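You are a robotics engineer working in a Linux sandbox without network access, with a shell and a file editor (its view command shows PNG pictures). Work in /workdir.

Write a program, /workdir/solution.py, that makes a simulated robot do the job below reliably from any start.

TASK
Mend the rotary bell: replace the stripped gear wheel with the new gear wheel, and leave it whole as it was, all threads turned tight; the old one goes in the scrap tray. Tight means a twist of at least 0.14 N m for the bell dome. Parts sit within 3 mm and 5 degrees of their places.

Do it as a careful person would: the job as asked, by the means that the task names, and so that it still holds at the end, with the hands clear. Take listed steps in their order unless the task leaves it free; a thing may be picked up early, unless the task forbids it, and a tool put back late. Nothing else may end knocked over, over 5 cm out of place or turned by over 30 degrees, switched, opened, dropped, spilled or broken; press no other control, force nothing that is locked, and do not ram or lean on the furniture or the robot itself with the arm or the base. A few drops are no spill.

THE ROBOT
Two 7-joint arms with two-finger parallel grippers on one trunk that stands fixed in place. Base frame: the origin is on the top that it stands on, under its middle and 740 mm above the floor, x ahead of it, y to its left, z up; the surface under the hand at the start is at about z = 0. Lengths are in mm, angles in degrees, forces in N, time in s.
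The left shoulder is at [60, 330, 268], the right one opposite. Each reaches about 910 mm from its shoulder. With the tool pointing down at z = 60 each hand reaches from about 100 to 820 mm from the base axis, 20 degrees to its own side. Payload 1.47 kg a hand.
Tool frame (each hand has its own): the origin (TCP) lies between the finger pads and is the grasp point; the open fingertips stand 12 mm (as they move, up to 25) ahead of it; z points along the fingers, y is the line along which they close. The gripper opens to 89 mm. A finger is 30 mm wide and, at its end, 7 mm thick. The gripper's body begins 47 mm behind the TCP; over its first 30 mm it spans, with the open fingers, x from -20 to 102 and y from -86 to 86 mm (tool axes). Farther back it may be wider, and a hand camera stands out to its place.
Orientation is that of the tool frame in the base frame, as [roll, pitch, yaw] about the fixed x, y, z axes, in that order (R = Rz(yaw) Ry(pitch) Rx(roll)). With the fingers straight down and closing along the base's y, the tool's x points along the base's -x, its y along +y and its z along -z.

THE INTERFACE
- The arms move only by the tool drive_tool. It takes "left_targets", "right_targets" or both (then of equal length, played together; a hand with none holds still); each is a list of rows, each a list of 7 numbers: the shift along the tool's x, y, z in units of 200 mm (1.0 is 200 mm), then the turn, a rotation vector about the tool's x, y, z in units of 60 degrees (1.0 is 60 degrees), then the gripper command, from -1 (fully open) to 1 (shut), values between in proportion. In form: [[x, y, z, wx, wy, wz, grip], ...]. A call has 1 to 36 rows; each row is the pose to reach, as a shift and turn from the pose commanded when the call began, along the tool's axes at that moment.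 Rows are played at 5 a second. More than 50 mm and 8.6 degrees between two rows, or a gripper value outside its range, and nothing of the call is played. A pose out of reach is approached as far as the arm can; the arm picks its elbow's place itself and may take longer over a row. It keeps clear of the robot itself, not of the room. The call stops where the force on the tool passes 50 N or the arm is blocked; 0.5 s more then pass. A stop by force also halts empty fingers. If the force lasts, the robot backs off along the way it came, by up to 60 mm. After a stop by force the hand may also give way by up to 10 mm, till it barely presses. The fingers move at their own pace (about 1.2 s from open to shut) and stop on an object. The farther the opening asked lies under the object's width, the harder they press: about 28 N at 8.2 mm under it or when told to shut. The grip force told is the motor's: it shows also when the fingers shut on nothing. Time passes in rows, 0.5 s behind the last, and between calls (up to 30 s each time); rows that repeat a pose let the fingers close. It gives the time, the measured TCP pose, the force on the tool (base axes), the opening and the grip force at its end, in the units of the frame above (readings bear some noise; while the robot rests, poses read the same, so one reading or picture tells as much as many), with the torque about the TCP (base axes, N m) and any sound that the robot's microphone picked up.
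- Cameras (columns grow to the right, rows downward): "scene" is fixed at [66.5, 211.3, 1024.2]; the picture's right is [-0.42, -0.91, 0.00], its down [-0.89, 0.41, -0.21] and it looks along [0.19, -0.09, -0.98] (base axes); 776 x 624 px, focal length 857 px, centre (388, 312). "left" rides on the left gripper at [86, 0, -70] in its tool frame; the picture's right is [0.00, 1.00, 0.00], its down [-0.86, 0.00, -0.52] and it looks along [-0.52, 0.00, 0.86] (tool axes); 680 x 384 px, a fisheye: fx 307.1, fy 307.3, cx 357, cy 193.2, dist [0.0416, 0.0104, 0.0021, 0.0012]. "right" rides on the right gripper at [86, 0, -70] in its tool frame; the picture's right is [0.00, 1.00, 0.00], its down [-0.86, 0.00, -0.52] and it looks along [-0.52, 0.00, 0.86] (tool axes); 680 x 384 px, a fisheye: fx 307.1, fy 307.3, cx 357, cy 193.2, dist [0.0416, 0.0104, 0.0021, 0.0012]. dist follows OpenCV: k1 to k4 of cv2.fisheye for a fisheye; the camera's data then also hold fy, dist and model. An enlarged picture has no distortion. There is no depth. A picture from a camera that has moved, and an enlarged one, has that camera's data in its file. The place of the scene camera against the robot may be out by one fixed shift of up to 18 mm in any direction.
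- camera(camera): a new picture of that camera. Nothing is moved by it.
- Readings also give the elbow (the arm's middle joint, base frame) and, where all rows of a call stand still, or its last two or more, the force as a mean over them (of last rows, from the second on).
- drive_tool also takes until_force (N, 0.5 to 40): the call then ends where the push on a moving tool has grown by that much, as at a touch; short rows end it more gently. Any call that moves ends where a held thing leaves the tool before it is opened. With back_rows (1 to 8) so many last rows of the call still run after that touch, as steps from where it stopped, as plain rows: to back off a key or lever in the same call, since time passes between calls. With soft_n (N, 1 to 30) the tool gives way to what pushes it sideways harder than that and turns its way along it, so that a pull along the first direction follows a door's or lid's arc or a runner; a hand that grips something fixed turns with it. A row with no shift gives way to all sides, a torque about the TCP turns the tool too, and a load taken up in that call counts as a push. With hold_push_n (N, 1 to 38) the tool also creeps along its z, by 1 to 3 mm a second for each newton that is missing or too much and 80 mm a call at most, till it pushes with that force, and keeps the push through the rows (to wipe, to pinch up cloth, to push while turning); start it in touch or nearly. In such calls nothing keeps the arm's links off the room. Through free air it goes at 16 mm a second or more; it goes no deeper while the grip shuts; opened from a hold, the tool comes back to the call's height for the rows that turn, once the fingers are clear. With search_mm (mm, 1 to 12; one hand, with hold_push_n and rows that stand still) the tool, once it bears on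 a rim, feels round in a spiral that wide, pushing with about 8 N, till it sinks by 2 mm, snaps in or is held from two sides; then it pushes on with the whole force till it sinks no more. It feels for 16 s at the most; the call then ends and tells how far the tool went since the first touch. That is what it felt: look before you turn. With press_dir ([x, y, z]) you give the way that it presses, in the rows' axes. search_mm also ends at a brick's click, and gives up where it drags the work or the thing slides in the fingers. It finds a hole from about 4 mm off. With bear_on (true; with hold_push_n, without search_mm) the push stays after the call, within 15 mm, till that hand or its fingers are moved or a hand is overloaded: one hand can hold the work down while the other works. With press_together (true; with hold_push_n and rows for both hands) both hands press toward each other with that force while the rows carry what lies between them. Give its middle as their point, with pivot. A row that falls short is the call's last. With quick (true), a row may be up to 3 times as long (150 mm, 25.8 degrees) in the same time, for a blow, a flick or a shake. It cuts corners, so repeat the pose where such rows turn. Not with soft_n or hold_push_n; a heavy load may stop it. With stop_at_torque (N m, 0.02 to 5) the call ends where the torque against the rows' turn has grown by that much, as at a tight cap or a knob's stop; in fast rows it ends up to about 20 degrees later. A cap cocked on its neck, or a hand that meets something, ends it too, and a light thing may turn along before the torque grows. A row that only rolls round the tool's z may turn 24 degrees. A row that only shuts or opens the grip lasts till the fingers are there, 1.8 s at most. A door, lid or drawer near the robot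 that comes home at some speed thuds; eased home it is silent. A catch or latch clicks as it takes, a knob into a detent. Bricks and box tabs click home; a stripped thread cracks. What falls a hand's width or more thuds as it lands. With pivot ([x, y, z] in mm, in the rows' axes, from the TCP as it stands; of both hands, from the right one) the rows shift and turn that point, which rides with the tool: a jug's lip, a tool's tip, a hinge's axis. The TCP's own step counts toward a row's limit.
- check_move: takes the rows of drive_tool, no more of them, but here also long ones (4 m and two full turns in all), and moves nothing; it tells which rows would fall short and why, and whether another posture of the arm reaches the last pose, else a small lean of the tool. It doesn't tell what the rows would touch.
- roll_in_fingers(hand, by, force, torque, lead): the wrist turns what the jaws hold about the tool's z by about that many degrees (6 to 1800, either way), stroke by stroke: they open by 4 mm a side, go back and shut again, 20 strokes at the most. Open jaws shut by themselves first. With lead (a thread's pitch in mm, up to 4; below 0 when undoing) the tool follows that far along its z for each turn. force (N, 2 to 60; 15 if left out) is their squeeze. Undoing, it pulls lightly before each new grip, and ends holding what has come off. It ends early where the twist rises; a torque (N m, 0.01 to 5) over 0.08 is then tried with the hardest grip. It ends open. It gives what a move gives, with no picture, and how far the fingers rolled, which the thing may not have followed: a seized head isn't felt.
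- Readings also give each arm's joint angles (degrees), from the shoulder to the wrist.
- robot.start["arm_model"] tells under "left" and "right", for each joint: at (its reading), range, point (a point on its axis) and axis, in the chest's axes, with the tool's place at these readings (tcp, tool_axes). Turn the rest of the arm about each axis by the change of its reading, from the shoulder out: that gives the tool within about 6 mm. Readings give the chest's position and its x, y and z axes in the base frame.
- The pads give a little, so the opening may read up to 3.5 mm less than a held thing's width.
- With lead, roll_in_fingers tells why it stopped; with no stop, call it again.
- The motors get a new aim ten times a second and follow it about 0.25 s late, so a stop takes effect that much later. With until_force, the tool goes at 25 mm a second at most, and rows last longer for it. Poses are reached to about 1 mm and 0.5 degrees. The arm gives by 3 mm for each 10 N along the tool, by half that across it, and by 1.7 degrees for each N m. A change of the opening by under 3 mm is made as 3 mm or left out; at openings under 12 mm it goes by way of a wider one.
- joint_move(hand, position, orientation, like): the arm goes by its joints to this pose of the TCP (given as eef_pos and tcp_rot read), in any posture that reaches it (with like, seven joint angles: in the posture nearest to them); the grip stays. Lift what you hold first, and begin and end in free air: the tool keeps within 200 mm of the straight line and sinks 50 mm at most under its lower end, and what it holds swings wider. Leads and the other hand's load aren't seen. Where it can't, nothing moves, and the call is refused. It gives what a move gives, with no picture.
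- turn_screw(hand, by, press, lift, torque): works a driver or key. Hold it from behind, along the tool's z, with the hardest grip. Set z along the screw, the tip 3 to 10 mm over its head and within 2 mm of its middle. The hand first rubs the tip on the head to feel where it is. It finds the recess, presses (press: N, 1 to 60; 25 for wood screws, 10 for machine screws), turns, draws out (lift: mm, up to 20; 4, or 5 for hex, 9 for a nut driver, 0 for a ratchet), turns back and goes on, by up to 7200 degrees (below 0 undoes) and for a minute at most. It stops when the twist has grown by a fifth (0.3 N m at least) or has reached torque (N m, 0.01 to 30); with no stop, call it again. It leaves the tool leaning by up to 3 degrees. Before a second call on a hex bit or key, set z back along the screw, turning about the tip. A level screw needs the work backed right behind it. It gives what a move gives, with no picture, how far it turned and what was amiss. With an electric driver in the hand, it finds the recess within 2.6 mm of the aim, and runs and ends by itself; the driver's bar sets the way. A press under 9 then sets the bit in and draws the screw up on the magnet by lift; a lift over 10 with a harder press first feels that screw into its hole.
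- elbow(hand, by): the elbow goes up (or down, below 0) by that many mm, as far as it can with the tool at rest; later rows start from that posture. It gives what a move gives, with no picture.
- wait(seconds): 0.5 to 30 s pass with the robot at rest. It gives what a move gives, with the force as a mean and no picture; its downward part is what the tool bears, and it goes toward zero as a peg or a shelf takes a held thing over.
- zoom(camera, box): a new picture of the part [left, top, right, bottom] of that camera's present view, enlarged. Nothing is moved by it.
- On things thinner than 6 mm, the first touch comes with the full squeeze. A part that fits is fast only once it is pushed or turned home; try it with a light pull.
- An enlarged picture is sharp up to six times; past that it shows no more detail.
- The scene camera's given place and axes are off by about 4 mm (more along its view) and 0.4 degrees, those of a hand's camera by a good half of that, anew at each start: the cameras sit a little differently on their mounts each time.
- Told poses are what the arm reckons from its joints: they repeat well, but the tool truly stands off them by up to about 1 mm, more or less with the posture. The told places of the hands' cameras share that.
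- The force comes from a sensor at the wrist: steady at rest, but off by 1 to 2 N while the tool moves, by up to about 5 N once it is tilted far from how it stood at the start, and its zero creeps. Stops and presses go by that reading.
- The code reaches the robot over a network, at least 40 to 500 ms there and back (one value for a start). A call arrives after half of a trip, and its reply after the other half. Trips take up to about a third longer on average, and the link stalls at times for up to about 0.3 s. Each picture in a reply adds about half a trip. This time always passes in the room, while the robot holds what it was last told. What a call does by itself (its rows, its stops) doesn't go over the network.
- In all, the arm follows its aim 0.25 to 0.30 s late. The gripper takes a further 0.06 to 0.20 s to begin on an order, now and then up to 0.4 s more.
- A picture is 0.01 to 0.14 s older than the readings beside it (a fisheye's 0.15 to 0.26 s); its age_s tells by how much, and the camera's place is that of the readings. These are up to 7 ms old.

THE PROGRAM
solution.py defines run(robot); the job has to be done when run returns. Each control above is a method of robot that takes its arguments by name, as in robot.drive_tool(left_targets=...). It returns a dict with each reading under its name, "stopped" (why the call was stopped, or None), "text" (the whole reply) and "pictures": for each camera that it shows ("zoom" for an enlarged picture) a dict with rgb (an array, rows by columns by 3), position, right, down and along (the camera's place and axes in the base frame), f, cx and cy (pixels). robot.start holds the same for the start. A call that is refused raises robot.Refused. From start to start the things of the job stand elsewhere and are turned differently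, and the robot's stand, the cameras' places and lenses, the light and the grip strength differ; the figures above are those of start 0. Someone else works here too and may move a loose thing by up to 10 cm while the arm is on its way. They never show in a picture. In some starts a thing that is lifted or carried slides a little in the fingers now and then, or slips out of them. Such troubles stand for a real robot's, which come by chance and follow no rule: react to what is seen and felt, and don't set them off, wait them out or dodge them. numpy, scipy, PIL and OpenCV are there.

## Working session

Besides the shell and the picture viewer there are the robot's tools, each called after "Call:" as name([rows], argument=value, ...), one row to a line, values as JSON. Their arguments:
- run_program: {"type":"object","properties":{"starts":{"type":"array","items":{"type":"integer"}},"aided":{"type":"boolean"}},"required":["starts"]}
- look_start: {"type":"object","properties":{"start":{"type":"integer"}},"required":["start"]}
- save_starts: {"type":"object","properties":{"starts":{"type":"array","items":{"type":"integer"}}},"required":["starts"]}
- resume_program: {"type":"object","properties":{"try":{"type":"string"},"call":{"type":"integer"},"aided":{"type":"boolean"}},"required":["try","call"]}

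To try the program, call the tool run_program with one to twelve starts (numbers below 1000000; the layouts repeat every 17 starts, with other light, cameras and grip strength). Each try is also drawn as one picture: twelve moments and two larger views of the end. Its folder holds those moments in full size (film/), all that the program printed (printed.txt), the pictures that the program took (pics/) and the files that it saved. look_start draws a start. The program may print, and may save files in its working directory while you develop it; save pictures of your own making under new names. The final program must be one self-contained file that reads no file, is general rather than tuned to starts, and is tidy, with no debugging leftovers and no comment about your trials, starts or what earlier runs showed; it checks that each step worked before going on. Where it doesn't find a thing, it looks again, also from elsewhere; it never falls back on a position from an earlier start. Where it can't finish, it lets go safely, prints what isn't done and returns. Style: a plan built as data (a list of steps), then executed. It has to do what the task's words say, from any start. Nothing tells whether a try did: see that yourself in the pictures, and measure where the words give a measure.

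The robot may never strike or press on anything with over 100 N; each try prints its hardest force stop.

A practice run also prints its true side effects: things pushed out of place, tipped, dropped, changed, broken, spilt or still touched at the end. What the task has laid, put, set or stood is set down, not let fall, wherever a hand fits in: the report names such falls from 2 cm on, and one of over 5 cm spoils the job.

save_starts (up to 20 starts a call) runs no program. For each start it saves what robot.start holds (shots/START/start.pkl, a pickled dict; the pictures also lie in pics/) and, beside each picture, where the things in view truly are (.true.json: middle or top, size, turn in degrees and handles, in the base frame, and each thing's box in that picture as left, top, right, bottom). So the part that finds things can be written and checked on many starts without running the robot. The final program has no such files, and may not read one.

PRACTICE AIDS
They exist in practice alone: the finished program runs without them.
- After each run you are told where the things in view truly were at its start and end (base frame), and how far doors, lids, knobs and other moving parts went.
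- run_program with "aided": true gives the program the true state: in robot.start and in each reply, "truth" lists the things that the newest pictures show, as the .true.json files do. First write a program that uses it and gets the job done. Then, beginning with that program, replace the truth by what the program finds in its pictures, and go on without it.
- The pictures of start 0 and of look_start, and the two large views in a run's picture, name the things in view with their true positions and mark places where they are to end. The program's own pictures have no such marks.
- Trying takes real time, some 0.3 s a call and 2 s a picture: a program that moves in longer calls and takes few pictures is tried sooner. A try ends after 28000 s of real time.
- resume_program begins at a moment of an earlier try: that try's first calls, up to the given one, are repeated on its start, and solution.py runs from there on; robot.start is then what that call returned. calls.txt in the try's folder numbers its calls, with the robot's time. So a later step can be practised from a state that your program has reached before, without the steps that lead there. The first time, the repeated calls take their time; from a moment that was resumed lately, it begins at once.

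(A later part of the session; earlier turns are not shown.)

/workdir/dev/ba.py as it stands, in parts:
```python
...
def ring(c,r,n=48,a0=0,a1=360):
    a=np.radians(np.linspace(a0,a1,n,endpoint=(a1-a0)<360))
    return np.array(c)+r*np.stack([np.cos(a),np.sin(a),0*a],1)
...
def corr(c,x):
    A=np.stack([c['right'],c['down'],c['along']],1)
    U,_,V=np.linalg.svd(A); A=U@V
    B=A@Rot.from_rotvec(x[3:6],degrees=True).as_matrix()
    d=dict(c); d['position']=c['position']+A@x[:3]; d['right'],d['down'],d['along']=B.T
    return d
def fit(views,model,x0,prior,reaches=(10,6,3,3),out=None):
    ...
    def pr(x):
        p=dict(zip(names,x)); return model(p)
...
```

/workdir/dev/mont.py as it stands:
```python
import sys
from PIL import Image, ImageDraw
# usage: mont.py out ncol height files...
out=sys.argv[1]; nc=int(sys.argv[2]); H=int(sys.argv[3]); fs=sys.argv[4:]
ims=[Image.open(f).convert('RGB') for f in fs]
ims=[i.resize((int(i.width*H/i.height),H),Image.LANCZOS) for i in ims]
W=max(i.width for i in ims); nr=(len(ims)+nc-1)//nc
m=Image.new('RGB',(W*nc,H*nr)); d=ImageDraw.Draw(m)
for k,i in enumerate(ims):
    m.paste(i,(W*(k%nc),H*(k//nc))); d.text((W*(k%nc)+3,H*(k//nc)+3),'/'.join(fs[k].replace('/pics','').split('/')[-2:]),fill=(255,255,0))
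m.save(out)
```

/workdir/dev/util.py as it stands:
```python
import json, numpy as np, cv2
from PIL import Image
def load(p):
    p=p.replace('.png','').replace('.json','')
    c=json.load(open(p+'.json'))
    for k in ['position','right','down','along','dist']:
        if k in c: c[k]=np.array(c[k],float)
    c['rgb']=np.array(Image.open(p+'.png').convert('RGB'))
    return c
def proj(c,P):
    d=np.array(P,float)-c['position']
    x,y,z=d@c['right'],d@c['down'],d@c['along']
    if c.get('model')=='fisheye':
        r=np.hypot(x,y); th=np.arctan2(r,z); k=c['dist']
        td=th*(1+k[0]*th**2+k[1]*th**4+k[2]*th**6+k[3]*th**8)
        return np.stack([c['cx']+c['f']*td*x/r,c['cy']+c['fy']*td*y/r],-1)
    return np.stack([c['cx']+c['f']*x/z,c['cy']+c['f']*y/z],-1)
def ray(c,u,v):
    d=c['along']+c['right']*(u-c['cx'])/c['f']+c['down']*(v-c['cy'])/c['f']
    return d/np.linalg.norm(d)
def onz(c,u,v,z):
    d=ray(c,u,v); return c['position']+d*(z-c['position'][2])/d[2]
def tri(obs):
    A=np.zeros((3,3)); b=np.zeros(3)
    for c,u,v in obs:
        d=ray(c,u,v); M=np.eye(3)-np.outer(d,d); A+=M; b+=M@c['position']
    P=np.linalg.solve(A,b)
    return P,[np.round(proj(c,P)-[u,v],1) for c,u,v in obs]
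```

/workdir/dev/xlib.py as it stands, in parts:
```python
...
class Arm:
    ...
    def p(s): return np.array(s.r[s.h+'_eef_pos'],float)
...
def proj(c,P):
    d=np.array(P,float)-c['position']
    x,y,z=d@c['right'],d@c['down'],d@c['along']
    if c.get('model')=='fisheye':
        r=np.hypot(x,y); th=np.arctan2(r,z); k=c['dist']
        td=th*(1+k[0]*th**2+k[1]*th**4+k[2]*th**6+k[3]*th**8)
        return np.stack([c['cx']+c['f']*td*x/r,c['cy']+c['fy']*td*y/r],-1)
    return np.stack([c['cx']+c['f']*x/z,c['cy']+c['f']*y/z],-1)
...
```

View /tmp/m.png

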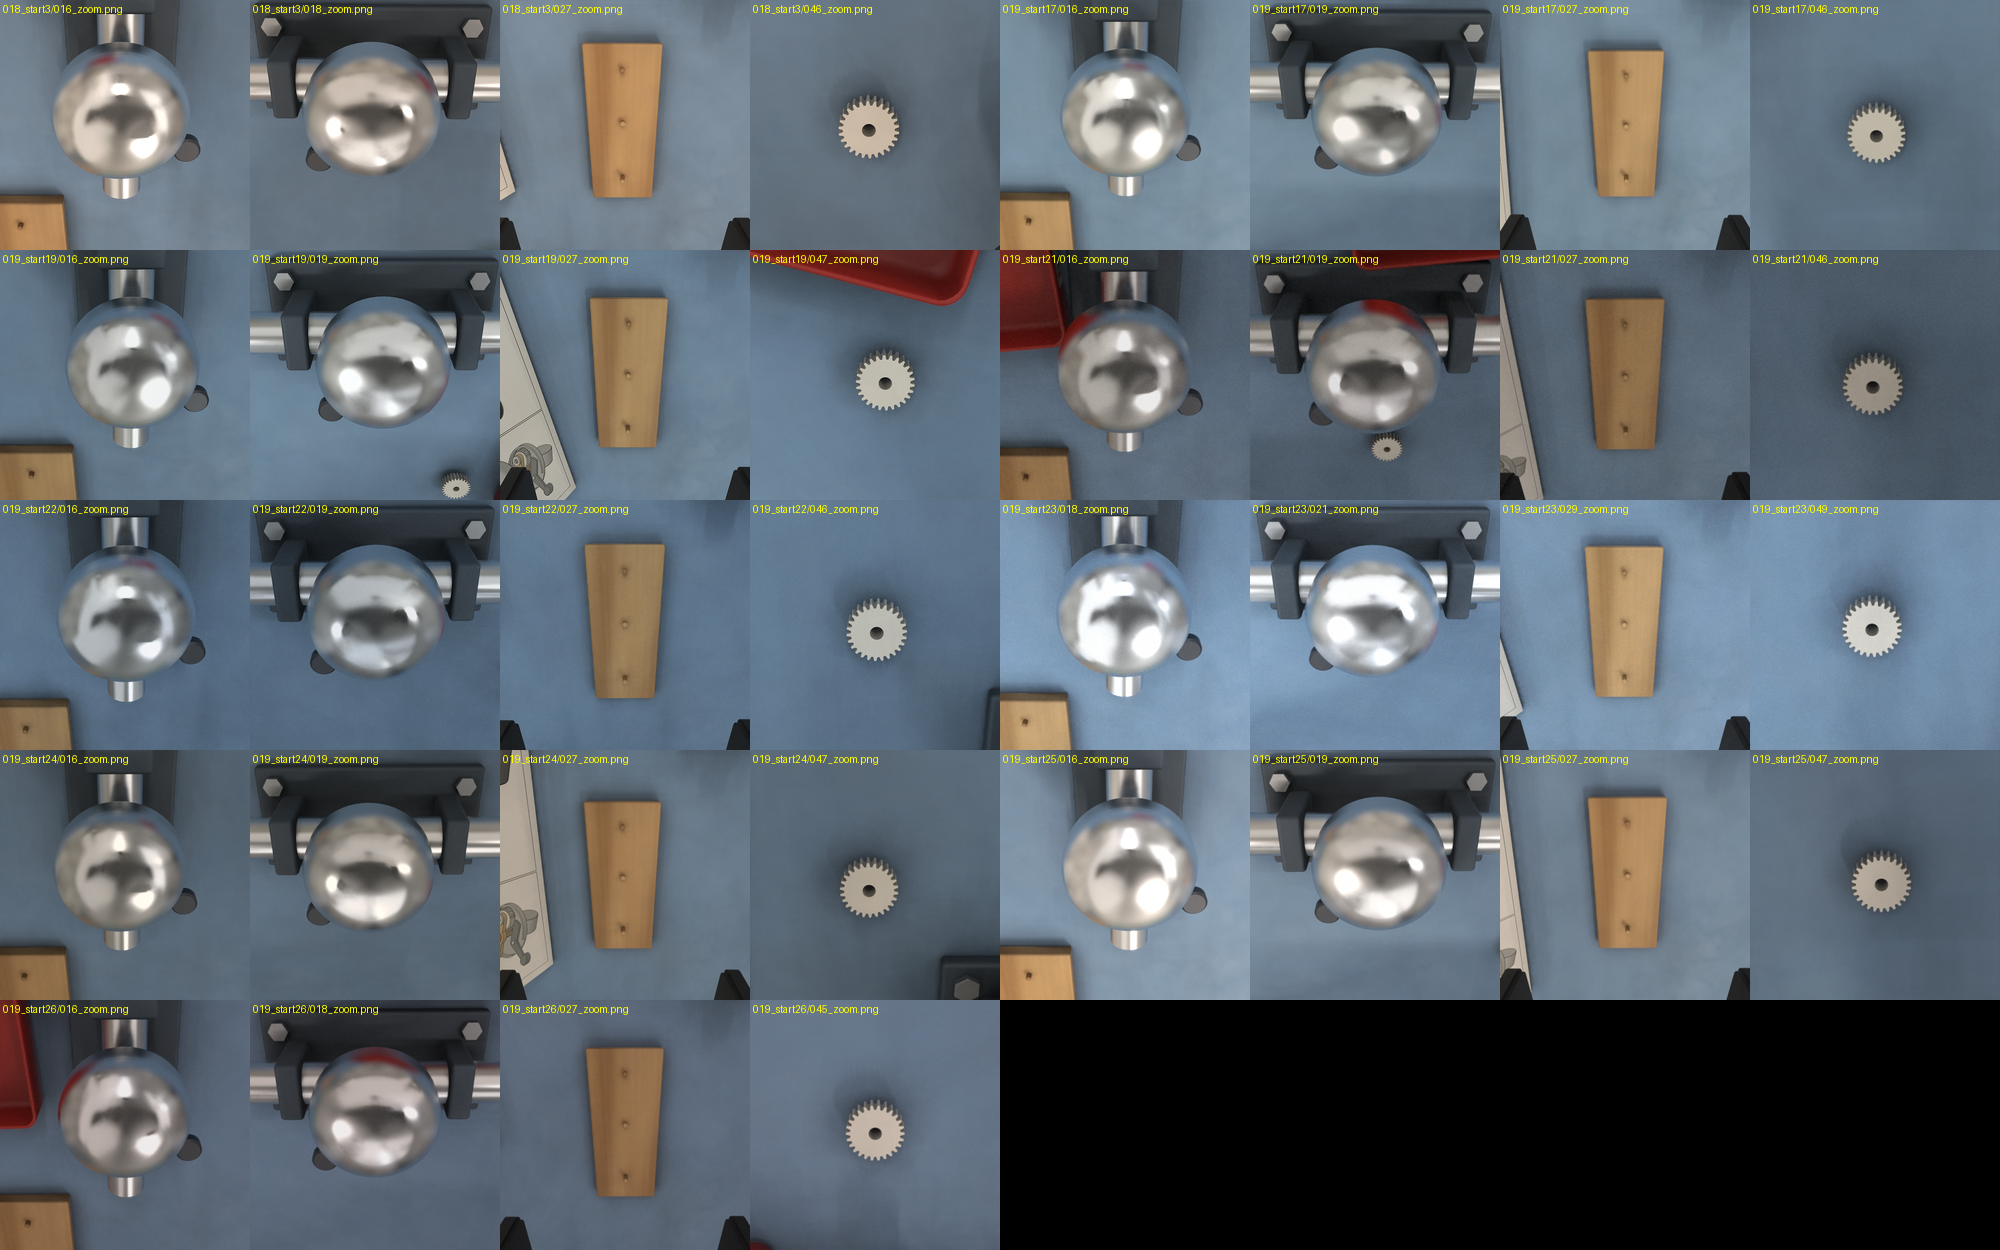

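```bash
cd /workdir; cat > dev/geo.py <<'E'
import sys,json,glob,pickle; sys.path.insert(0,'dev')
from ba import *
cal=np.array([-.25,-1.51,-.91,-.19,.16,.27])
def arc(C,r,eye,a0,a1,n=24):
    ph=np.degrees(np.arctan2(eye[1]-C[1],eye[0]-C[0])); return ring(C,r,n,ph+a0,ph+a1)
def show(r): print({k:round(float(v),2) for k,v in r.items()})
what=sys.argv[1]
if what=='mount':
    for n in range(17):
        s=pickle.load(open(f'shots/{n}/start.pkl','rb')); c=s['pictures']['left']
        R=Rot.from_euler('xyz',s['left_tcp_rot'],degrees=True).as_matrix()
        print(n,np.round(R.T@(np.array(c['position'])-s['left_eef_pos']),2),np.round(R.T@c['along'],4),np.round(R.T@c['right'],4),c['f'],c['cx'],c['cy'],s['left_eef_pos'],s['right_eef_pos'],s['left_joint angles'][6],s['left_tcp_rot'],s['right_joint angles'][6])
    print(c.keys())
if what=='dome':
    V=[corr(load(f'runs/012_start1/pics/{n}_zoom'),cal) for n in (339,341,343)]+[corr(load('runs/013_start1/pics/353_zoom'),cal)]
    def model(p):
        o=[]
        for k,v in enumerate(V):
            C=np.array([p['x'],p['y'],p['z']]); eye=v['position']
            o.append((k,proj(v,arc(C,p['r'],eye,-65,65,60)),False))
            S=np.array([p['r'],p['r'],p['c']]); M=C+[0,0,p['top']-p['c']]; e=(eye-M)/S; d=np.linalg.norm(e); e/=d
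            a=np.cross(e,[0,0,1]); a/=np.linalg.norm(a); b=np.cross(a,e); t=np.radians(np.linspace(-15,195,90))
            P=M+S*(e/d+np.sqrt(1-1/d**2)*(np.cos(t)[:,None]*a+np.sin(t)[:,None]*b))
            o.append((k,proj(v,P),False))
        return o
    show(fit(V,model,dict(x=256.7,y=327,z=0,r=29,c=20,top=28),dict(top=0.3,z=1),reaches=(12,8,5,3,3),out='/tmp/a.png'))
if what=='collar':
    V=[corr(load(f'runs/006_start1/pics/{n:03d}_zoom'),cal) for n in (82,90,98,105)]+[corr(load(f'runs/008_start1/pics/{n:03d}_zoom'),cal) for n in (147,149,176)]
    def model(p):
        o=[]
        for k,v in enumerate(V):
            eye=v['position']; C=lambda z,dy=0:np.array([p['x']+p['ox%d'%k],p['y']+dy+p['oy%d'%k],z])
            o.append((k,proj(v,arc(C(p['z1']),p['r1'],eye,100,260)),False))
            o.append((k,proj(v,arc(C(p['z2']),p['r2'],eye,-75,75)),False))
            o.append((k,proj(v,arc(C(p['z2']),p['r3'],eye,-110,110)),False))
            o.append((k,proj(v,arc(C(p['z4']),p['r1'],eye,-70,70)),False))
            for s in (-1,1):
                o.append((k,proj(v,ring(C(72.4,s*p['wy']),p['wr'],32)),True))
                o.append((k,proj(v,ring(C(72.4,s*p['wy']),p['wi'],16)),True))
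        return o
    x0=dict(x=318.17,y=169.3,z1=78.6,r1=6,z2=79,r2=5.6,r3=3.5,z4=71.4,wy=17.05,wr=5.28,wi=2.2); pr={}
    for k in range(len(V)): x0['ox%d'%k]=x0['oy%d'%k]=0; pr['ox%d'%k]=pr['oy%d'%k]=0.1
    show(fit(V,model,x0,pr,reaches=(6,4,3,3),out='/tmp/a.png'))
E
python3 dev/geo.py mount; python3 dev/geo.py dome; cp /tmp/a.png /tmp/b.png; python3 dev/geo.py collar; python3 dev/mont.py /tmp/m.png 1 500 /tmp/b.png; python3 -c "
from PIL import Image
a=Image.open('/tmp/a.png').crop((0,680,2040,1360)); b=Image.open('/tmp/b.png').resize((2040,510)); m=Image.new('RGB',(2040,1190)); m.paste(a,(0,0)); m.paste(b,(0,680)); m.save('/tmp/m.png')"
```

```text
0 [ 85.58  -0.15 -70.55] [-0.5164 -0.0013  0.8563] [-4.0e-04  1.0e+00  1.3e-03] 307.1 357.0 193.2 [413.2, 337.8, 297.9] [388.3, -51.9, 306.3] 157.1 [180.0, 0.1, -179.9] -140.3
1 [ 85.68  -0.77 -70.45] [-5.168e-01 -1.000e-04  8.562e-01] [-9.e-04  1.e+00 -4.e-04] 307.1 357.0 193.2 [329.4, 325.4, 385.3] [389.4, 36.4, 308.5] -131.1 [-179.9, 0.1, -179.9] -131.8
2 [ 86.2   0.1 -70.7] [-5.164e-01 -1.000e-04  8.564e-01] [3.e-04 1.e+00 2.e-04] 307.1 357.0 193.2 [388.5, 518.4, 348.5] [390.4, 29.6, 359.1] 144.8 [180.0, 0.0, -180.0] -132.5
3 [ 86.18  -0.   -70.65] [-0.5173 -0.002   0.8558] [-0.0022  1.      0.001 ] 307.1 357.0 193.2 [342.8, 189.6, 368.8] [362.2, -148.2, 330.7] -142.0 [180.0, 0.1, 180.0] -138.0
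4 [ 85.7   -0.25 -70.5 ] [-5.166e-01 -6.000e-04  8.562e-01] [9.0e-04 1.0e+00 1.3e-03] 307.1 357.0 193.2 [454.0, 249.0, 284.9] [357.4, -160.2, 323.7] -149.4 [-180.0, 0.0, -179.9] -138.6
5 [ 85.6  -0.3 -70.7] [-5.171e-01  2.000e-04  8.559e-01] [-0.0014  1.     -0.001 ] 307.1 357.0 193.2 [414.7, 206.0, 361.4] [364.4, -143.0, 324.2] -139.9 [180.0, 0.0, -180.0] -137.9
6 [ 85.6   0.2 -70.5] [-5.184e-01 -4.000e-04  8.551e-01] [7.e-04 1.e+00 9.e-04] 307.1 357.0 193.2 [428.5, 444.3, 331.5] [391.6, 8.6, 380.2] 158.7 [180.0, 0.0, 180.0] -134.4
7 [ 85.7  -0.4 -70.8] [-0.5178  0.002   0.8556] [ 0.0019  1.     -0.0012] 307.1 357.0 193.2 [438.2, 149.5, 298.0] [353.3, -168.5, 372.7] -141.4 [180.0, 0.0, 180.0] -137.8
8 [ 8.55e+01  2.00e-02 -7.08e+01] [-0.5175 -0.0021  0.8556] [0.     1.     0.0024] 307.1 357.0 193.2 [380.4, 263.5, 287.8] [385.2, -72.3, 286.7] -141.3 [179.9, 0.0, 180.0] -141.4
9 [ 85.58  -0.3  -70.75] [-5.162e-01  5.000e-04  8.564e-01] [1.5e-03 1.0e+00 5.0e-04] 307.1 357.0 193.2 [446.1, 410.4, 324.9] [389.0, -44.5, 283.6] 165.0 [-180.0, 0.1, -180.0] -139.5
10 [ 86.    -0.32 -70.8 ] [-0.5178  0.0012  0.8555] [ 1.e-03  1.e+00 -7.e-04] 307.1 357.0 193.2 [383.2, 260.4, 373.0] [388.0, -51.5, 337.1] -137.2 [-179.9, 0.0, -179.8] -139.7
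11 [ 86.     0.35 -70.7 ] [-0.5156  0.001   0.8568] [ 5.e-04  1.e+00 -8.e-04] 307.1 357.0 193.2 [372.6, 120.4, 379.2] [378.7, -266.3, 319.6] -141.7 [180.0, 0.0, -179.9] -139.1
12 [ 85.5    0.25 -70.6 ] [-5.173e-01  4.000e-04  8.558e-01] [1.5e-03 1.0e+00 5.0e-04] 307.1 357.0 193.2 [461.7, 426.3, 318.2] [386.8, -60.6, 321.6] 149.8 [180.0, 0.0, 179.9] -141.1
13 [ 85.7    0.25 -70.6 ] [-5.164e-01 -7.000e-04  8.563e-01] [-0.e+00  1.e+00  8.e-04] 307.1 357.0 193.2 [385.7, 256.2, 297.5] [383.3, -81.7, 284.2] -143.8 [180.0, 0.0, -179.9] -141.3
14 [ 85.7   -0.15 -70.8 ] [-5.160e-01 -4.000e-04  8.565e-01] [-0.0022  1.     -0.001 ] 307.1 357.0 193.2 [431.6, 447.5, 377.4] [387.1, -55.5, 326.3] 147.3 [180.0, 0.0, -179.9] -140.8
15 [ 85.7  -0.7 -70.7] [-5.163e-01  5.000e-04  8.564e-01] [ 5.e-04  1.e+00 -3.e-04] 307.1 357.0 193.2 [421.4, 191.3, 306.6] [407.4, -219.3, 307.9] -144.6 [180.0, 0.0, -180.0] -138.4
16 [ 85.7  -0.3 -70.7] [-5.175e-01  7.000e-04  8.557e-01] [ 1.e-04  1.e+00 -7.e-04] 307.1 357.0 193.2 [371.8, 275.2, 300.2] [380.6, -91.3, 296.1] -139.5 [-180.0, 0.0, 180.0] -140.9
dict_keys(['position', 'right', 'down', 'along', 'f', 'cx', 'cy', 'fy', 'dist', 'model', 'age_s', 'rgb'])
rms 0.5103676230525702
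{'x': 257.68, 'y': 327.11, 'z': 0.22, 'r': 29.07, 'c': 17.83, 'top': 28.04}
rms 0.5767086855926615
{'x': 318.08, 'y': 169.27, 'z1': 78.82, 'r1': 6.03, 'z2': 79.21, 'r2': 6.28, 'r3': 3.44, 'z4': 71.48, 'wy': 17.08, 'wr': 5.28, 'wi': 2.18, 'ox0': -0.19, 'oy0': 0.18, 'ox1': 0.09, 'oy1': 0.03, 'ox2': -0.17, 'oy2': -0.19, 'ox3': -0.07, 'oy3': 0.07, 'ox4': 0.13, 'oy4': -0.02, 'ox5': 0.06, 'oy5': -0.11, 'ox6': 0.15, 'oy6': 0.03}
```

View /tmp/m.png

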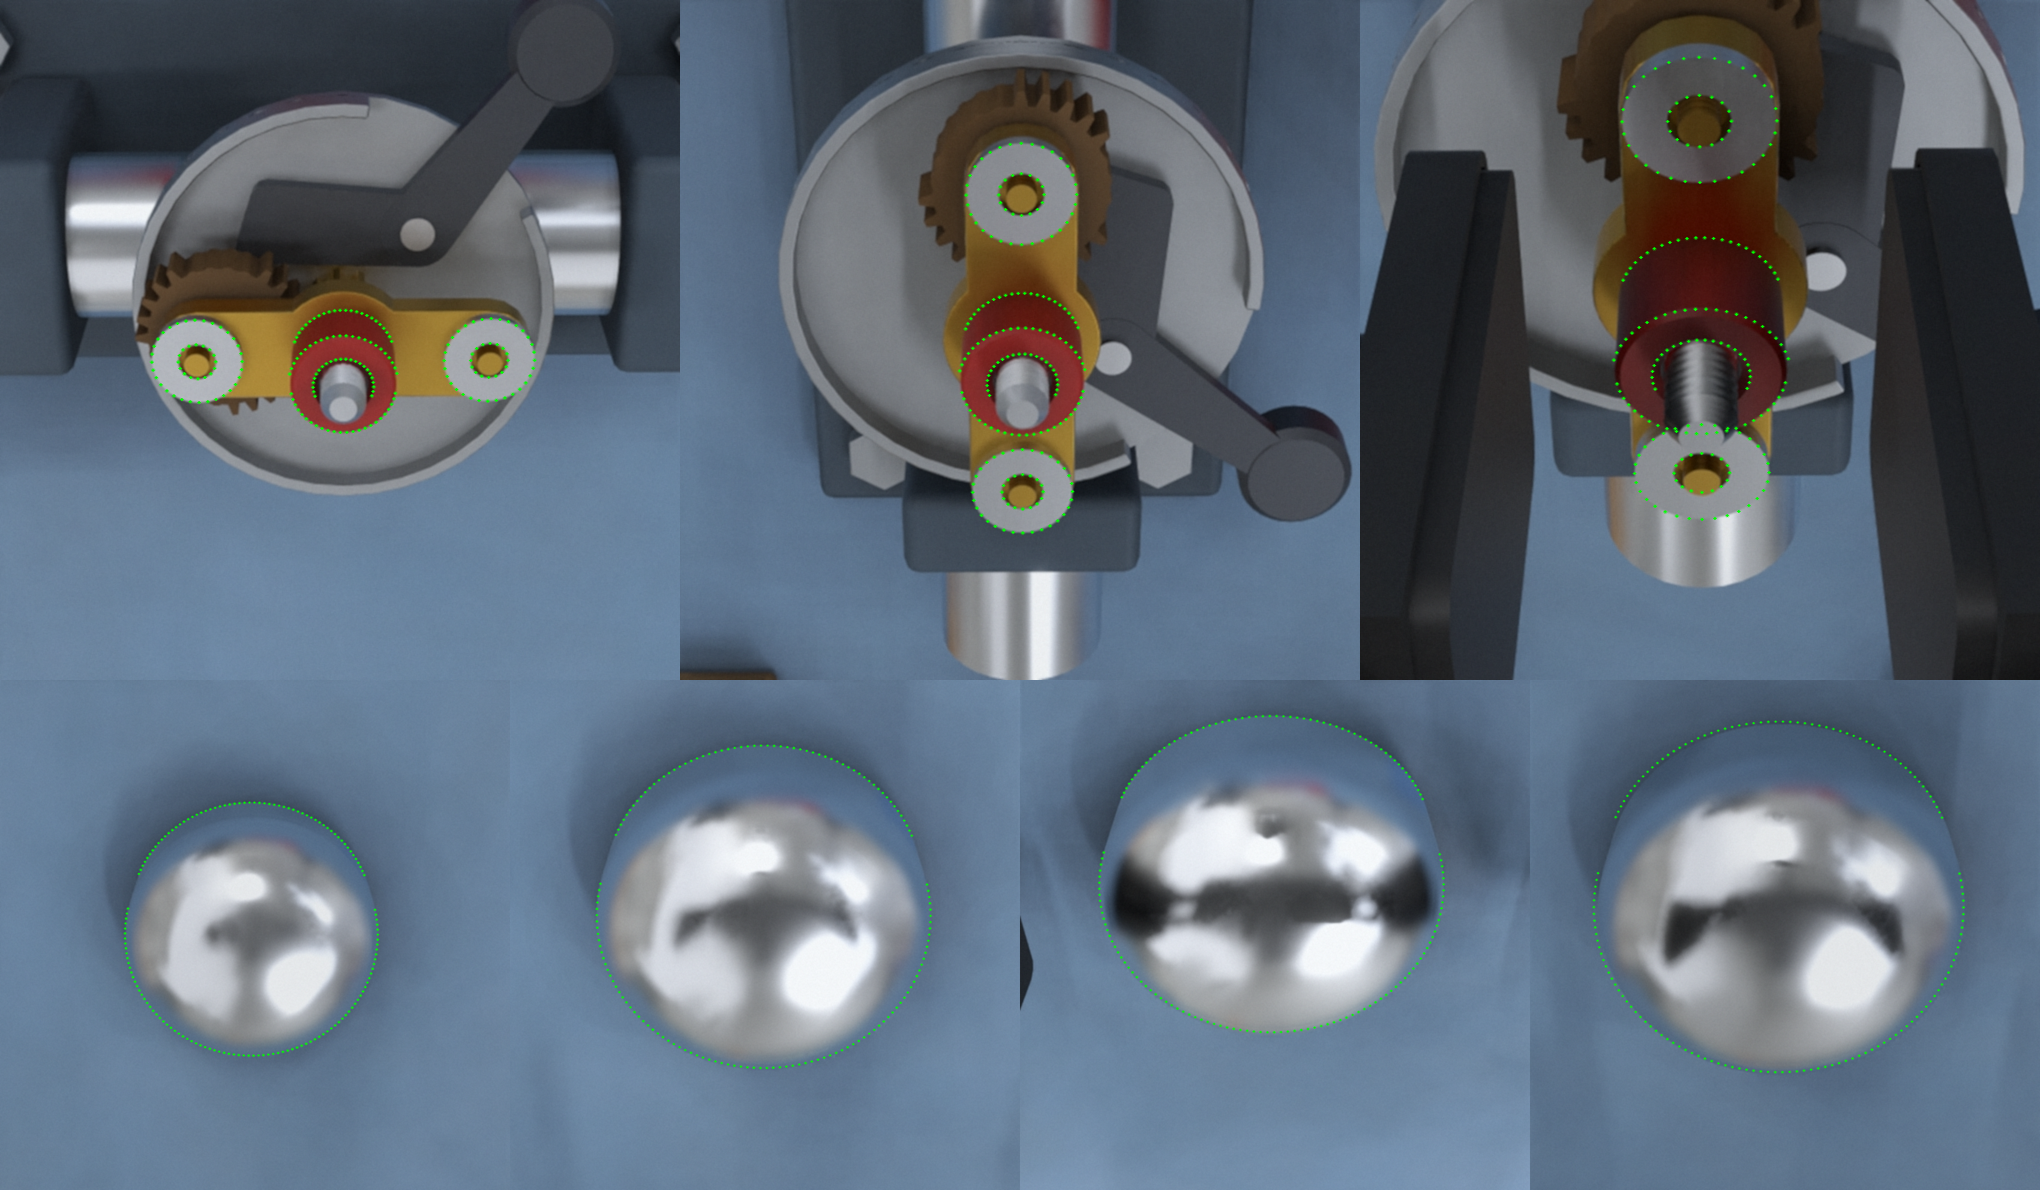

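```bash
cd /workdir; cat >> dev/geo.py <<'E'
def line(a,b,n): return np.linspace(a,b,n)
if what=='gear':
    v=corr(load('runs/011_start1/pics/266_zoom'),cal)
    g=np.arange(-12,12,0.03); X,Y=np.meshgrid(g+318.1,g+155.3)
    uv=proj(v,np.stack([X,Y,66+0*X],-1)).astype(np.float32)
    a=cv2.remap(v['rgb'],uv[...,0],uv[...,1],cv2.INTER_CUBIC)
    for r in (2.3,8.5,10): cv2.circle(a,(400,400),int(r/0.03),(0,255,0),1)
    v=corr(load('runs/008_start1/pics/197_zoom'),cal)
    g=np.arange(-24,24,0.06); X,Y=np.meshgrid(g+318.1,g+169.3)
    uv=proj(v,np.stack([X,Y,71+0*X],-1)).astype(np.float32)
    b=cv2.remap(v['rgb'],uv[...,0],uv[...,1],cv2.INTER_CUBIC)
    for r in (2.9,8): cv2.circle(b,(400,400),int(r/0.06),(0,255,0),1)
    for x in (-5,5): cv2.line(b,(int(400+x/.06),0),(int(400+x/.06),800),(0,255,0),1)
    Image.fromarray(np.hstack([a,b])).save('/tmp/m.png')
    V=[corr(load(f'runs/011_start1/pics/{n}_zoom'),cal) for n in (263,266)]
    def model(p):
        o=[]
        for k,v in enumerate(V):
            C=np.array([p['x%d'%k],p['y%d'%k],66])
            o.append((k,proj(v,ring(C,p['rh'],24)),True))
            for t in range(24):
                a=np.radians(15*t+p['ph']); e=np.array([np.cos(a),np.sin(a),0]); f=np.array([-e[1],e[0],0])
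                if e[1]<0.2 or (k==0 and (abs(e[0])>0.85)) or abs(e[0])<0.3: continue
                o.append((k,proj(v,line(C+e*p['rt']-0.15*f,C+e*p['rt']+0.15*f,2)),False))
                for s in (-1,1): o.append((k,proj(v,line(C+e*9+s*p['w9']*f,C+e*9.6+s*p['w96']*f,2)),False))
                a+=np.radians(7.5); e=np.array([np.cos(a),np.sin(a),0]); f=np.array([-e[1],e[0],0])
                o.append((k,proj(v,line(C+e*p['rr']-0.15*f,C+e*p['rr']+0.15*f,2)),False))
        return o
    for ph in (0,7.5): show(fit(V,model,dict(x0=318.1,y0=155.1,x1=318.1,y1=155.3,rh=2.3,ph=ph,rt=10,rr=8.5,w9=0.65,w96=0.45),{},reaches=(6,4,3,3),out='/tmp/a.png'))
if what=='board':
    V=[corr(load(f'runs/006_start1/pics/{n}_zoom'),cal) for n in (113,118,124,129)]+[corr(load('runs/008_start1/pics/215_zoom'),cal)]
    def model(p):
        o=[]
        for k,v in enumerate(V):
            eye=v['position']; C=np.array([p['x'],0,0])
            for s in (-1,1): o.append((k,proj(v,line(C+[s*p['w'],280,10],C+[s*p['w'],400,10],40)),False))
            o.append((k,proj(v,line(C+[-25,p['e'],10],C+[25,p['e'],10],20)),False))
            for j in range(3):
                P=C+[0,p['y%d'%j],0]; z=p['z%d'%j]
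                o.append((k,proj(v,ring(P+[0,0,z],p['rt'],16)),True))
                o.append((k,proj(v,arc(P+[0,0,10],p['r'],eye,-70,70,8)),False))
                o.append((k,proj(v,arc(P+[0,0,z-p['c']],p['r'],eye,-70,70,8)),False))
                for s in (-1,1): o.append((k,proj(v,line(P+[s*p['r'],0,10.5],P+[s*p['r'],0,z-1],5)),False))
        return o
    show(fit(V,model,dict(x=388.1,w=29.8,e=408.5,y0=287.7,y1=330,y2=383.9,z0=13.2,z1=14,z2=19.4,rt=1.4,r=2,c=0.6),{},reaches=(6,4,3,3),out='/tmp/b.png'))
E
python3 dev/geo.py gear;  python3 dev/geo.py board; python3 -c "
from PIL import Image
a=Image.open('/tmp/m.png'); b=Image.open('/tmp/b.png').crop((1360,0,2720,680)); m=Image.new('RGB',(1600,1480)); m.paste(a,(0,0)); m.paste(b,(0,800)); m.resize((1200,1110)).save('/tmp/m.png')"
```

```text
rms 0.7190591377284019
{'x0': 317.79, 'y0': 155.2, 'x1': 317.5, 'y1': 155.03, 'rh': 1.75, 'ph': -0.28, 'rt': 9.78, 'rr': 8.36, 'w9': 0.55, 'w96': 0.36}
rms 0.6636675401276948
{'x0': 317.84, 'y0': 154.75, 'x1': 317.72, 'y1': 155.1, 'rh': 2.13, 'ph': 8.39, 'rt': 9.26, 'rr': 9.61, 'w9': 0.62, 'w96': 0.85}
rms 0.37852630166023943
{'x': 388.21, 'w': 29.74, 'e': 408.78, 'y0': 287.63, 'y1': 329.29, 'y2': 383.54, 'z0': 13.27, 'z1': 15.12, 'z2': 20.2, 'rt': 1.53, 'r': 2.2, 'c': 0.82}
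```

View /tmp/m.png

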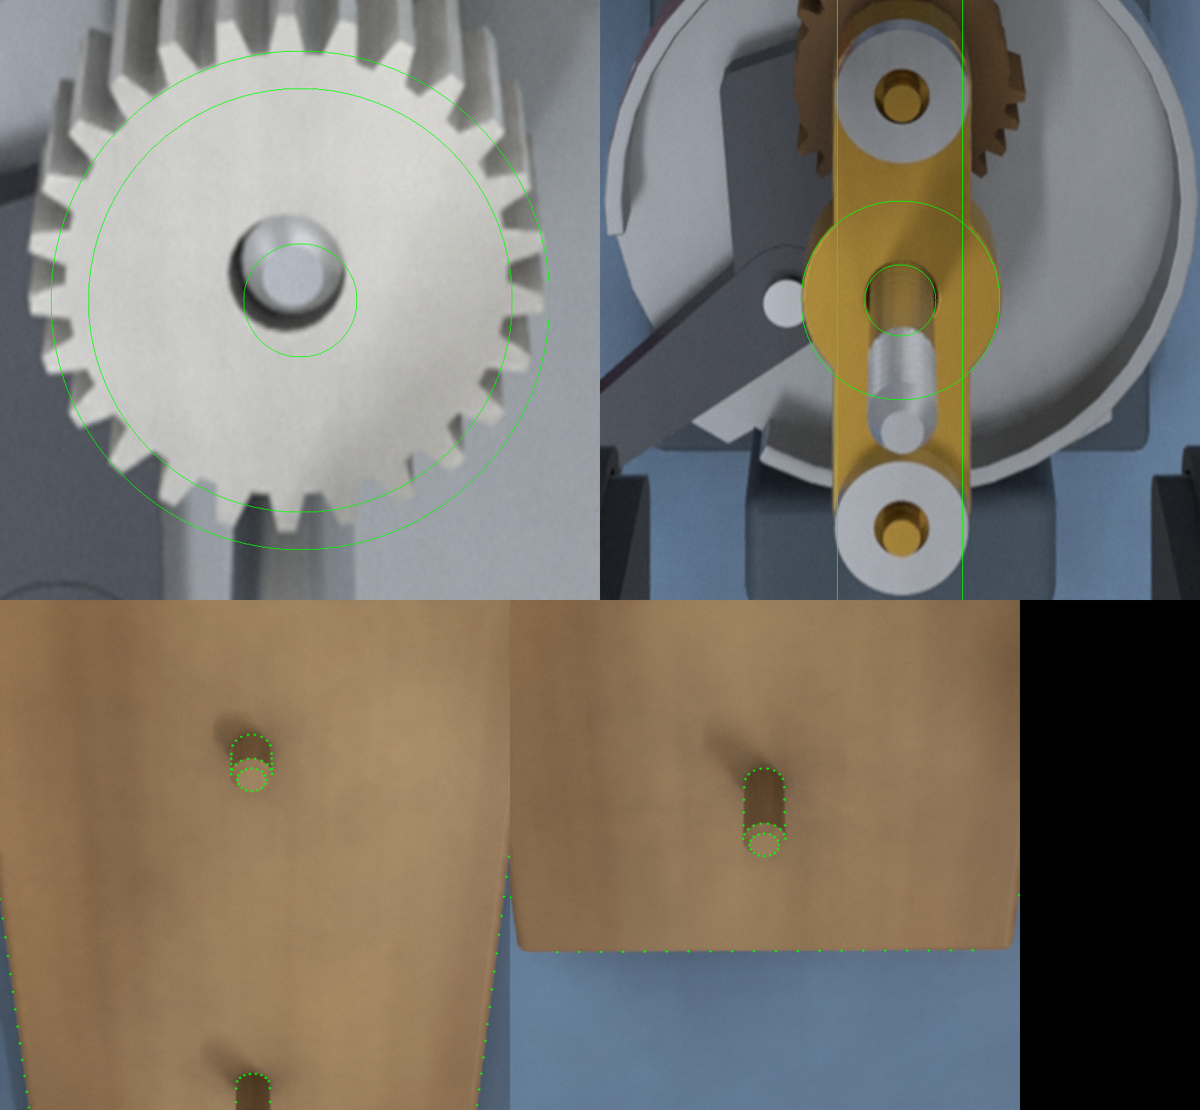

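```bash
cd /workdir; ls; ls dev runs; cat dev/xlib.py; cat dev/util.py
```

```text
dev
pics
runs
shots
solution.py
start0
dev:
ba.py
e1.py
e10.py
e11.py
e12.py
e13.py
e14.py
e15.py
e2.py
e3.py
e4.py
e5.py
e6.py
e7.py
e8.py
e9.py
geo.py
mont.py
pegs.py
t1.py
util.py
xlib.py

runs:
002_start1
003_start1
004_start1
005_start1
006_start1
007_start0
008_start1
009_start1
010_start1
011_start1
012_start1
013_start1
014_start1
015_start1
016_start1
017_start1
018_start3
019_start17
019_start19
019_start21
019_start22
019_start23
019_start24
019_start25
019_start26
import numpy as np, cv2, math, pickle
from scipy.spatial.transform import Rotation as Rot
def Rof(rpy): return Rot.from_euler('xyz', rpy, degrees=True).as_matrix()
def down(yaw=0.0, tilt=0.0):
    return Rot.from_euler('z', yaw, degrees=True).as_matrix() @ np.diag([-1.,1.,-1.]) @ Rot.from_euler('y', tilt, degrees=True).as_matrix()
def gcmd(mm): return float(np.clip(1-2*mm/89.0,-1,1))
def short(r,h):
    return f"t={r['t']} pos={r[h+'_eef_pos']} rot={r[h+'_tcp_rot']} F={r[h+'_wrist_force']} T={r[h+'_ft_torque']} op={r[h+'_opening']} gf={r[h+'_grasp_force']} j={r[h+'_joint angles']}"
class Arm:
    def __init__(s, robot, h):
        s.robot=robot; s.h=h; s.r=robot.start; s.g=gcmd(s.r[h+'_opening'])
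        if s.r[h+'_grasp_force']>3: s.g=gcmd(s.r[h+'_opening']-9)
    @property
    def p(s): return np.array(s.r[s.h+'_eef_pos'],float)
    @property
    def R(s): return Rof(s.r[s.h+'_tcp_rot'])
    def rows(s,p,R,step=40,astep=8,hold=0):
        d=s.R.T@(np.array(p,float)-s.p); w=Rot.from_matrix(s.R.T@R).as_rotvec(degrees=True)
        n=max(1,int(math.ceil(max(np.linalg.norm(d)/step,np.linalg.norm(w)/astep))))
        rows=[[*(d*k/n/200),*(w*k/n/60),s.g] for k in range(1,n+1)]
        return [[float(x) for x in r] for r in rows+[rows[-1]]*hold]
    def go(s,p=None,R=None,step=40,astep=8,hold=0,verbose=True,**kw):
        p=s.p if p is None else np.array(p,float); R=s.R if R is None else R
        rows=s.rows(p,R,step,astep,hold)
        s.r=s.robot.drive_tool(**{s.h+'_targets':rows},**kw)
        if verbose: print('go',np.round(p,1),short(s.r,s.h)); extra(s.r)
        return s.r
    def exact(s,p,R,n=4):
        for k in range(n):
            s.go(p,R,verbose=False)
            e=s.p-p; a=Rot.from_matrix(s.R@R.T).as_rotvec(degrees=True)
            if np.abs(e).max()<0.16 and np.abs(a).max()<0.16: break
        print('exact',k+1,np.round(p,1),short(s.r,s.h))
    def grip(s,mm):
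        s.g=gcmd(mm)
        s.r=s.robot.drive_tool(**{s.h+'_targets':[[0,0,0,0,0,0,s.g]]})
        print('grip',mm,short(s.r,s.h)); extra(s.r)
        return s.r
    def wait(s,t=0.5):
        s.r=s.robot.wait(seconds=t); print('wait',short(s.r,s.h)); extra(s.r); return s.r
def extra(r):
    for l in r['text'].split('\n'):
        if not (l.startswith('left_') or l.startswith('right_') or l.startswith('chest') or l.startswith('t:') or 'joints allow' in l): print('      |',l)
def proj(c,P):
    d=np.array(P,float)-c['position']
    x,y,z=d@c['right'],d@c['down'],d@c['along']
    if c.get('model')=='fisheye':
        r=np.hypot(x,y); th=np.arctan2(r,z); k=c['dist']
        td=th*(1+k[0]*th**2+k[1]*th**4+k[2]*th**6+k[3]*th**8)
        return np.stack([c['cx']+c['f']*td*x/r,c['cy']+c['fy']*td*y/r],-1)
    return np.stack([c['cx']+c['f']*x/z,c['cy']+c['f']*y/z],-1)
def truth(r,name):
    t=r['truth']
    if isinstance(t,dict): t=t.get('things',t)
    for x in t:
        if x['name']==name: return x
def cam_of(arm):
    R=Rof(arm.r[arm.h+'_tcp_rot']); p=np.array(arm.r[arm.h+'_eef_pos'])
    a=math.radians(31.2)
    return dict(position=p+R@[86,0,-70],right=R@[0,1,0],down=R@[-math.cos(a),0,-math.sin(a)],along=R@[-math.sin(a),0,math.cos(a)],f=307.1,fy=307.3,cx=357,cy=193.2,dist=[0.0416,0.0104,0.0021,0.0012],model='fisheye')
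def zoom_at(arm,P,half=57):
    u=proj(cam_of(arm),P)
    box=[int(max(0,u[0]-half)),int(max(0,u[1]-half)),int(min(680,u[0]+half)),int(min(384,u[1]+half))]
    r=arm.robot.zoom(camera=arm.h,box=box)
    z=r['pictures']['zoom']; print('zoom',box,z['rgb'].shape,z['f'],z['cx'],z['cy'],z['along'])
    return r
class Arm2(Arm):
    """tracks the commanded pose"""
    def __init__(s,robot,h):
        Arm.__init__(s,robot,h); s.sync()
    def sync(s): s.cp=s.p; s.cR=s.R
    def go(s,p=None,R=None,step=40,astep=8,hold=0,verbose=True,**kw):
        p=s.cp if p is None else np.array(p,float); R=s.cR if R is None else R
        d=s.cR.T@(p-s.cp); w=Rot.from_matrix(s.cR.T@R).as_rotvec(degrees=True)
        n=max(1,int(math.ceil(max(np.linalg.norm(d)/step,np.linalg.norm(w)/astep))))
        rows=[[*(d*k/n/200),*(w*k/n/60),s.g] for k in range(1,n+1)]
        rows=[[float(x) for x in r] for r in rows+[rows[-1]]*hold]
        s.r=s.robot.drive_tool(**{s.h+'_targets':rows},**kw)
        if verbose: print('go',np.round(p,1),short(s.r,s.h)); extra(s.r)
        if 'out of reach' in s.r['text'] or 'hold_push_n' in kw: s.sync()
        elif s.r['stopped']:
            v=p-s.cp; f=np.clip((s.p-s.cp)@v/max(v@v,1e-9),0,1)
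            s.cp=s.cp+f*v; s.cR=s.cR@Rot.from_rotvec(w*f,degrees=True).as_matrix()
        else: s.cp=p; s.cR=R
        return s.r
def tip(op): return float(np.interp(op,[0,12,20,30,40,58,70,89],[24.6,25.3,25.6,25.1,24.4,21.7,18.8,12.3]))
def tool_pt(arm,v): return arm.p+arm.R@np.array(v,float)
def show(robot,names=('retaining collar','bell striker','stripped gear wheel','new gear wheel','bell dome')):
    r=robot.camera(camera='scene')
    print('   TRUTH',[(t['name'],t['centre'],t['yaw'],t['tilt']) for t in r['truth'] if t['name'] in names])
import json, numpy as np, cv2
from PIL import Image
def load(p):
    p=p.replace('.png','').replace('.json','')
    c=json.load(open(p+'.json'))
    for k in ['position','right','down','along','dist']:
        if k in c: c[k]=np.array(c[k],float)
    c['rgb']=np.array(Image.open(p+'.png').convert('RGB'))
    return c
def proj(c,P):
    d=np.array(P,float)-c['position']
    x,y,z=d@c['right'],d@c['down'],d@c['along']
    if c.get('model')=='fisheye':
        r=np.hypot(x,y); th=np.arctan2(r,z); k=c['dist']
        td=th*(1+k[0]*th**2+k[1]*th**4+k[2]*th**6+k[3]*th**8)
        return np.stack([c['cx']+c['f']*td*x/r,c['cy']+c['fy']*td*y/r],-1)
    return np.stack([c['cx']+c['f']*x/z,c['cy']+c['f']*y/z],-1)
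def ray(c,u,v):
    d=c['along']+c['right']*(u-c['cx'])/c['f']+c['down']*(v-c['cy'])/c['f']
    return d/np.linalg.norm(d)
def onz(c,u,v,z):
    d=ray(c,u,v); return c['position']+d*(z-c['position'][2])/d[2]
def tri(obs):
    A=np.zeros((3,3)); b=np.zeros(3)
    for c,u,v in obs:
        d=ray(c,u,v); M=np.eye(3)-np.outer(d,d); A+=M; b+=M@c['position']
    P=np.linalg.solve(A,b)
    return P,[np.round(proj(c,P)-[u,v],1) for c,u,v in obs]
```

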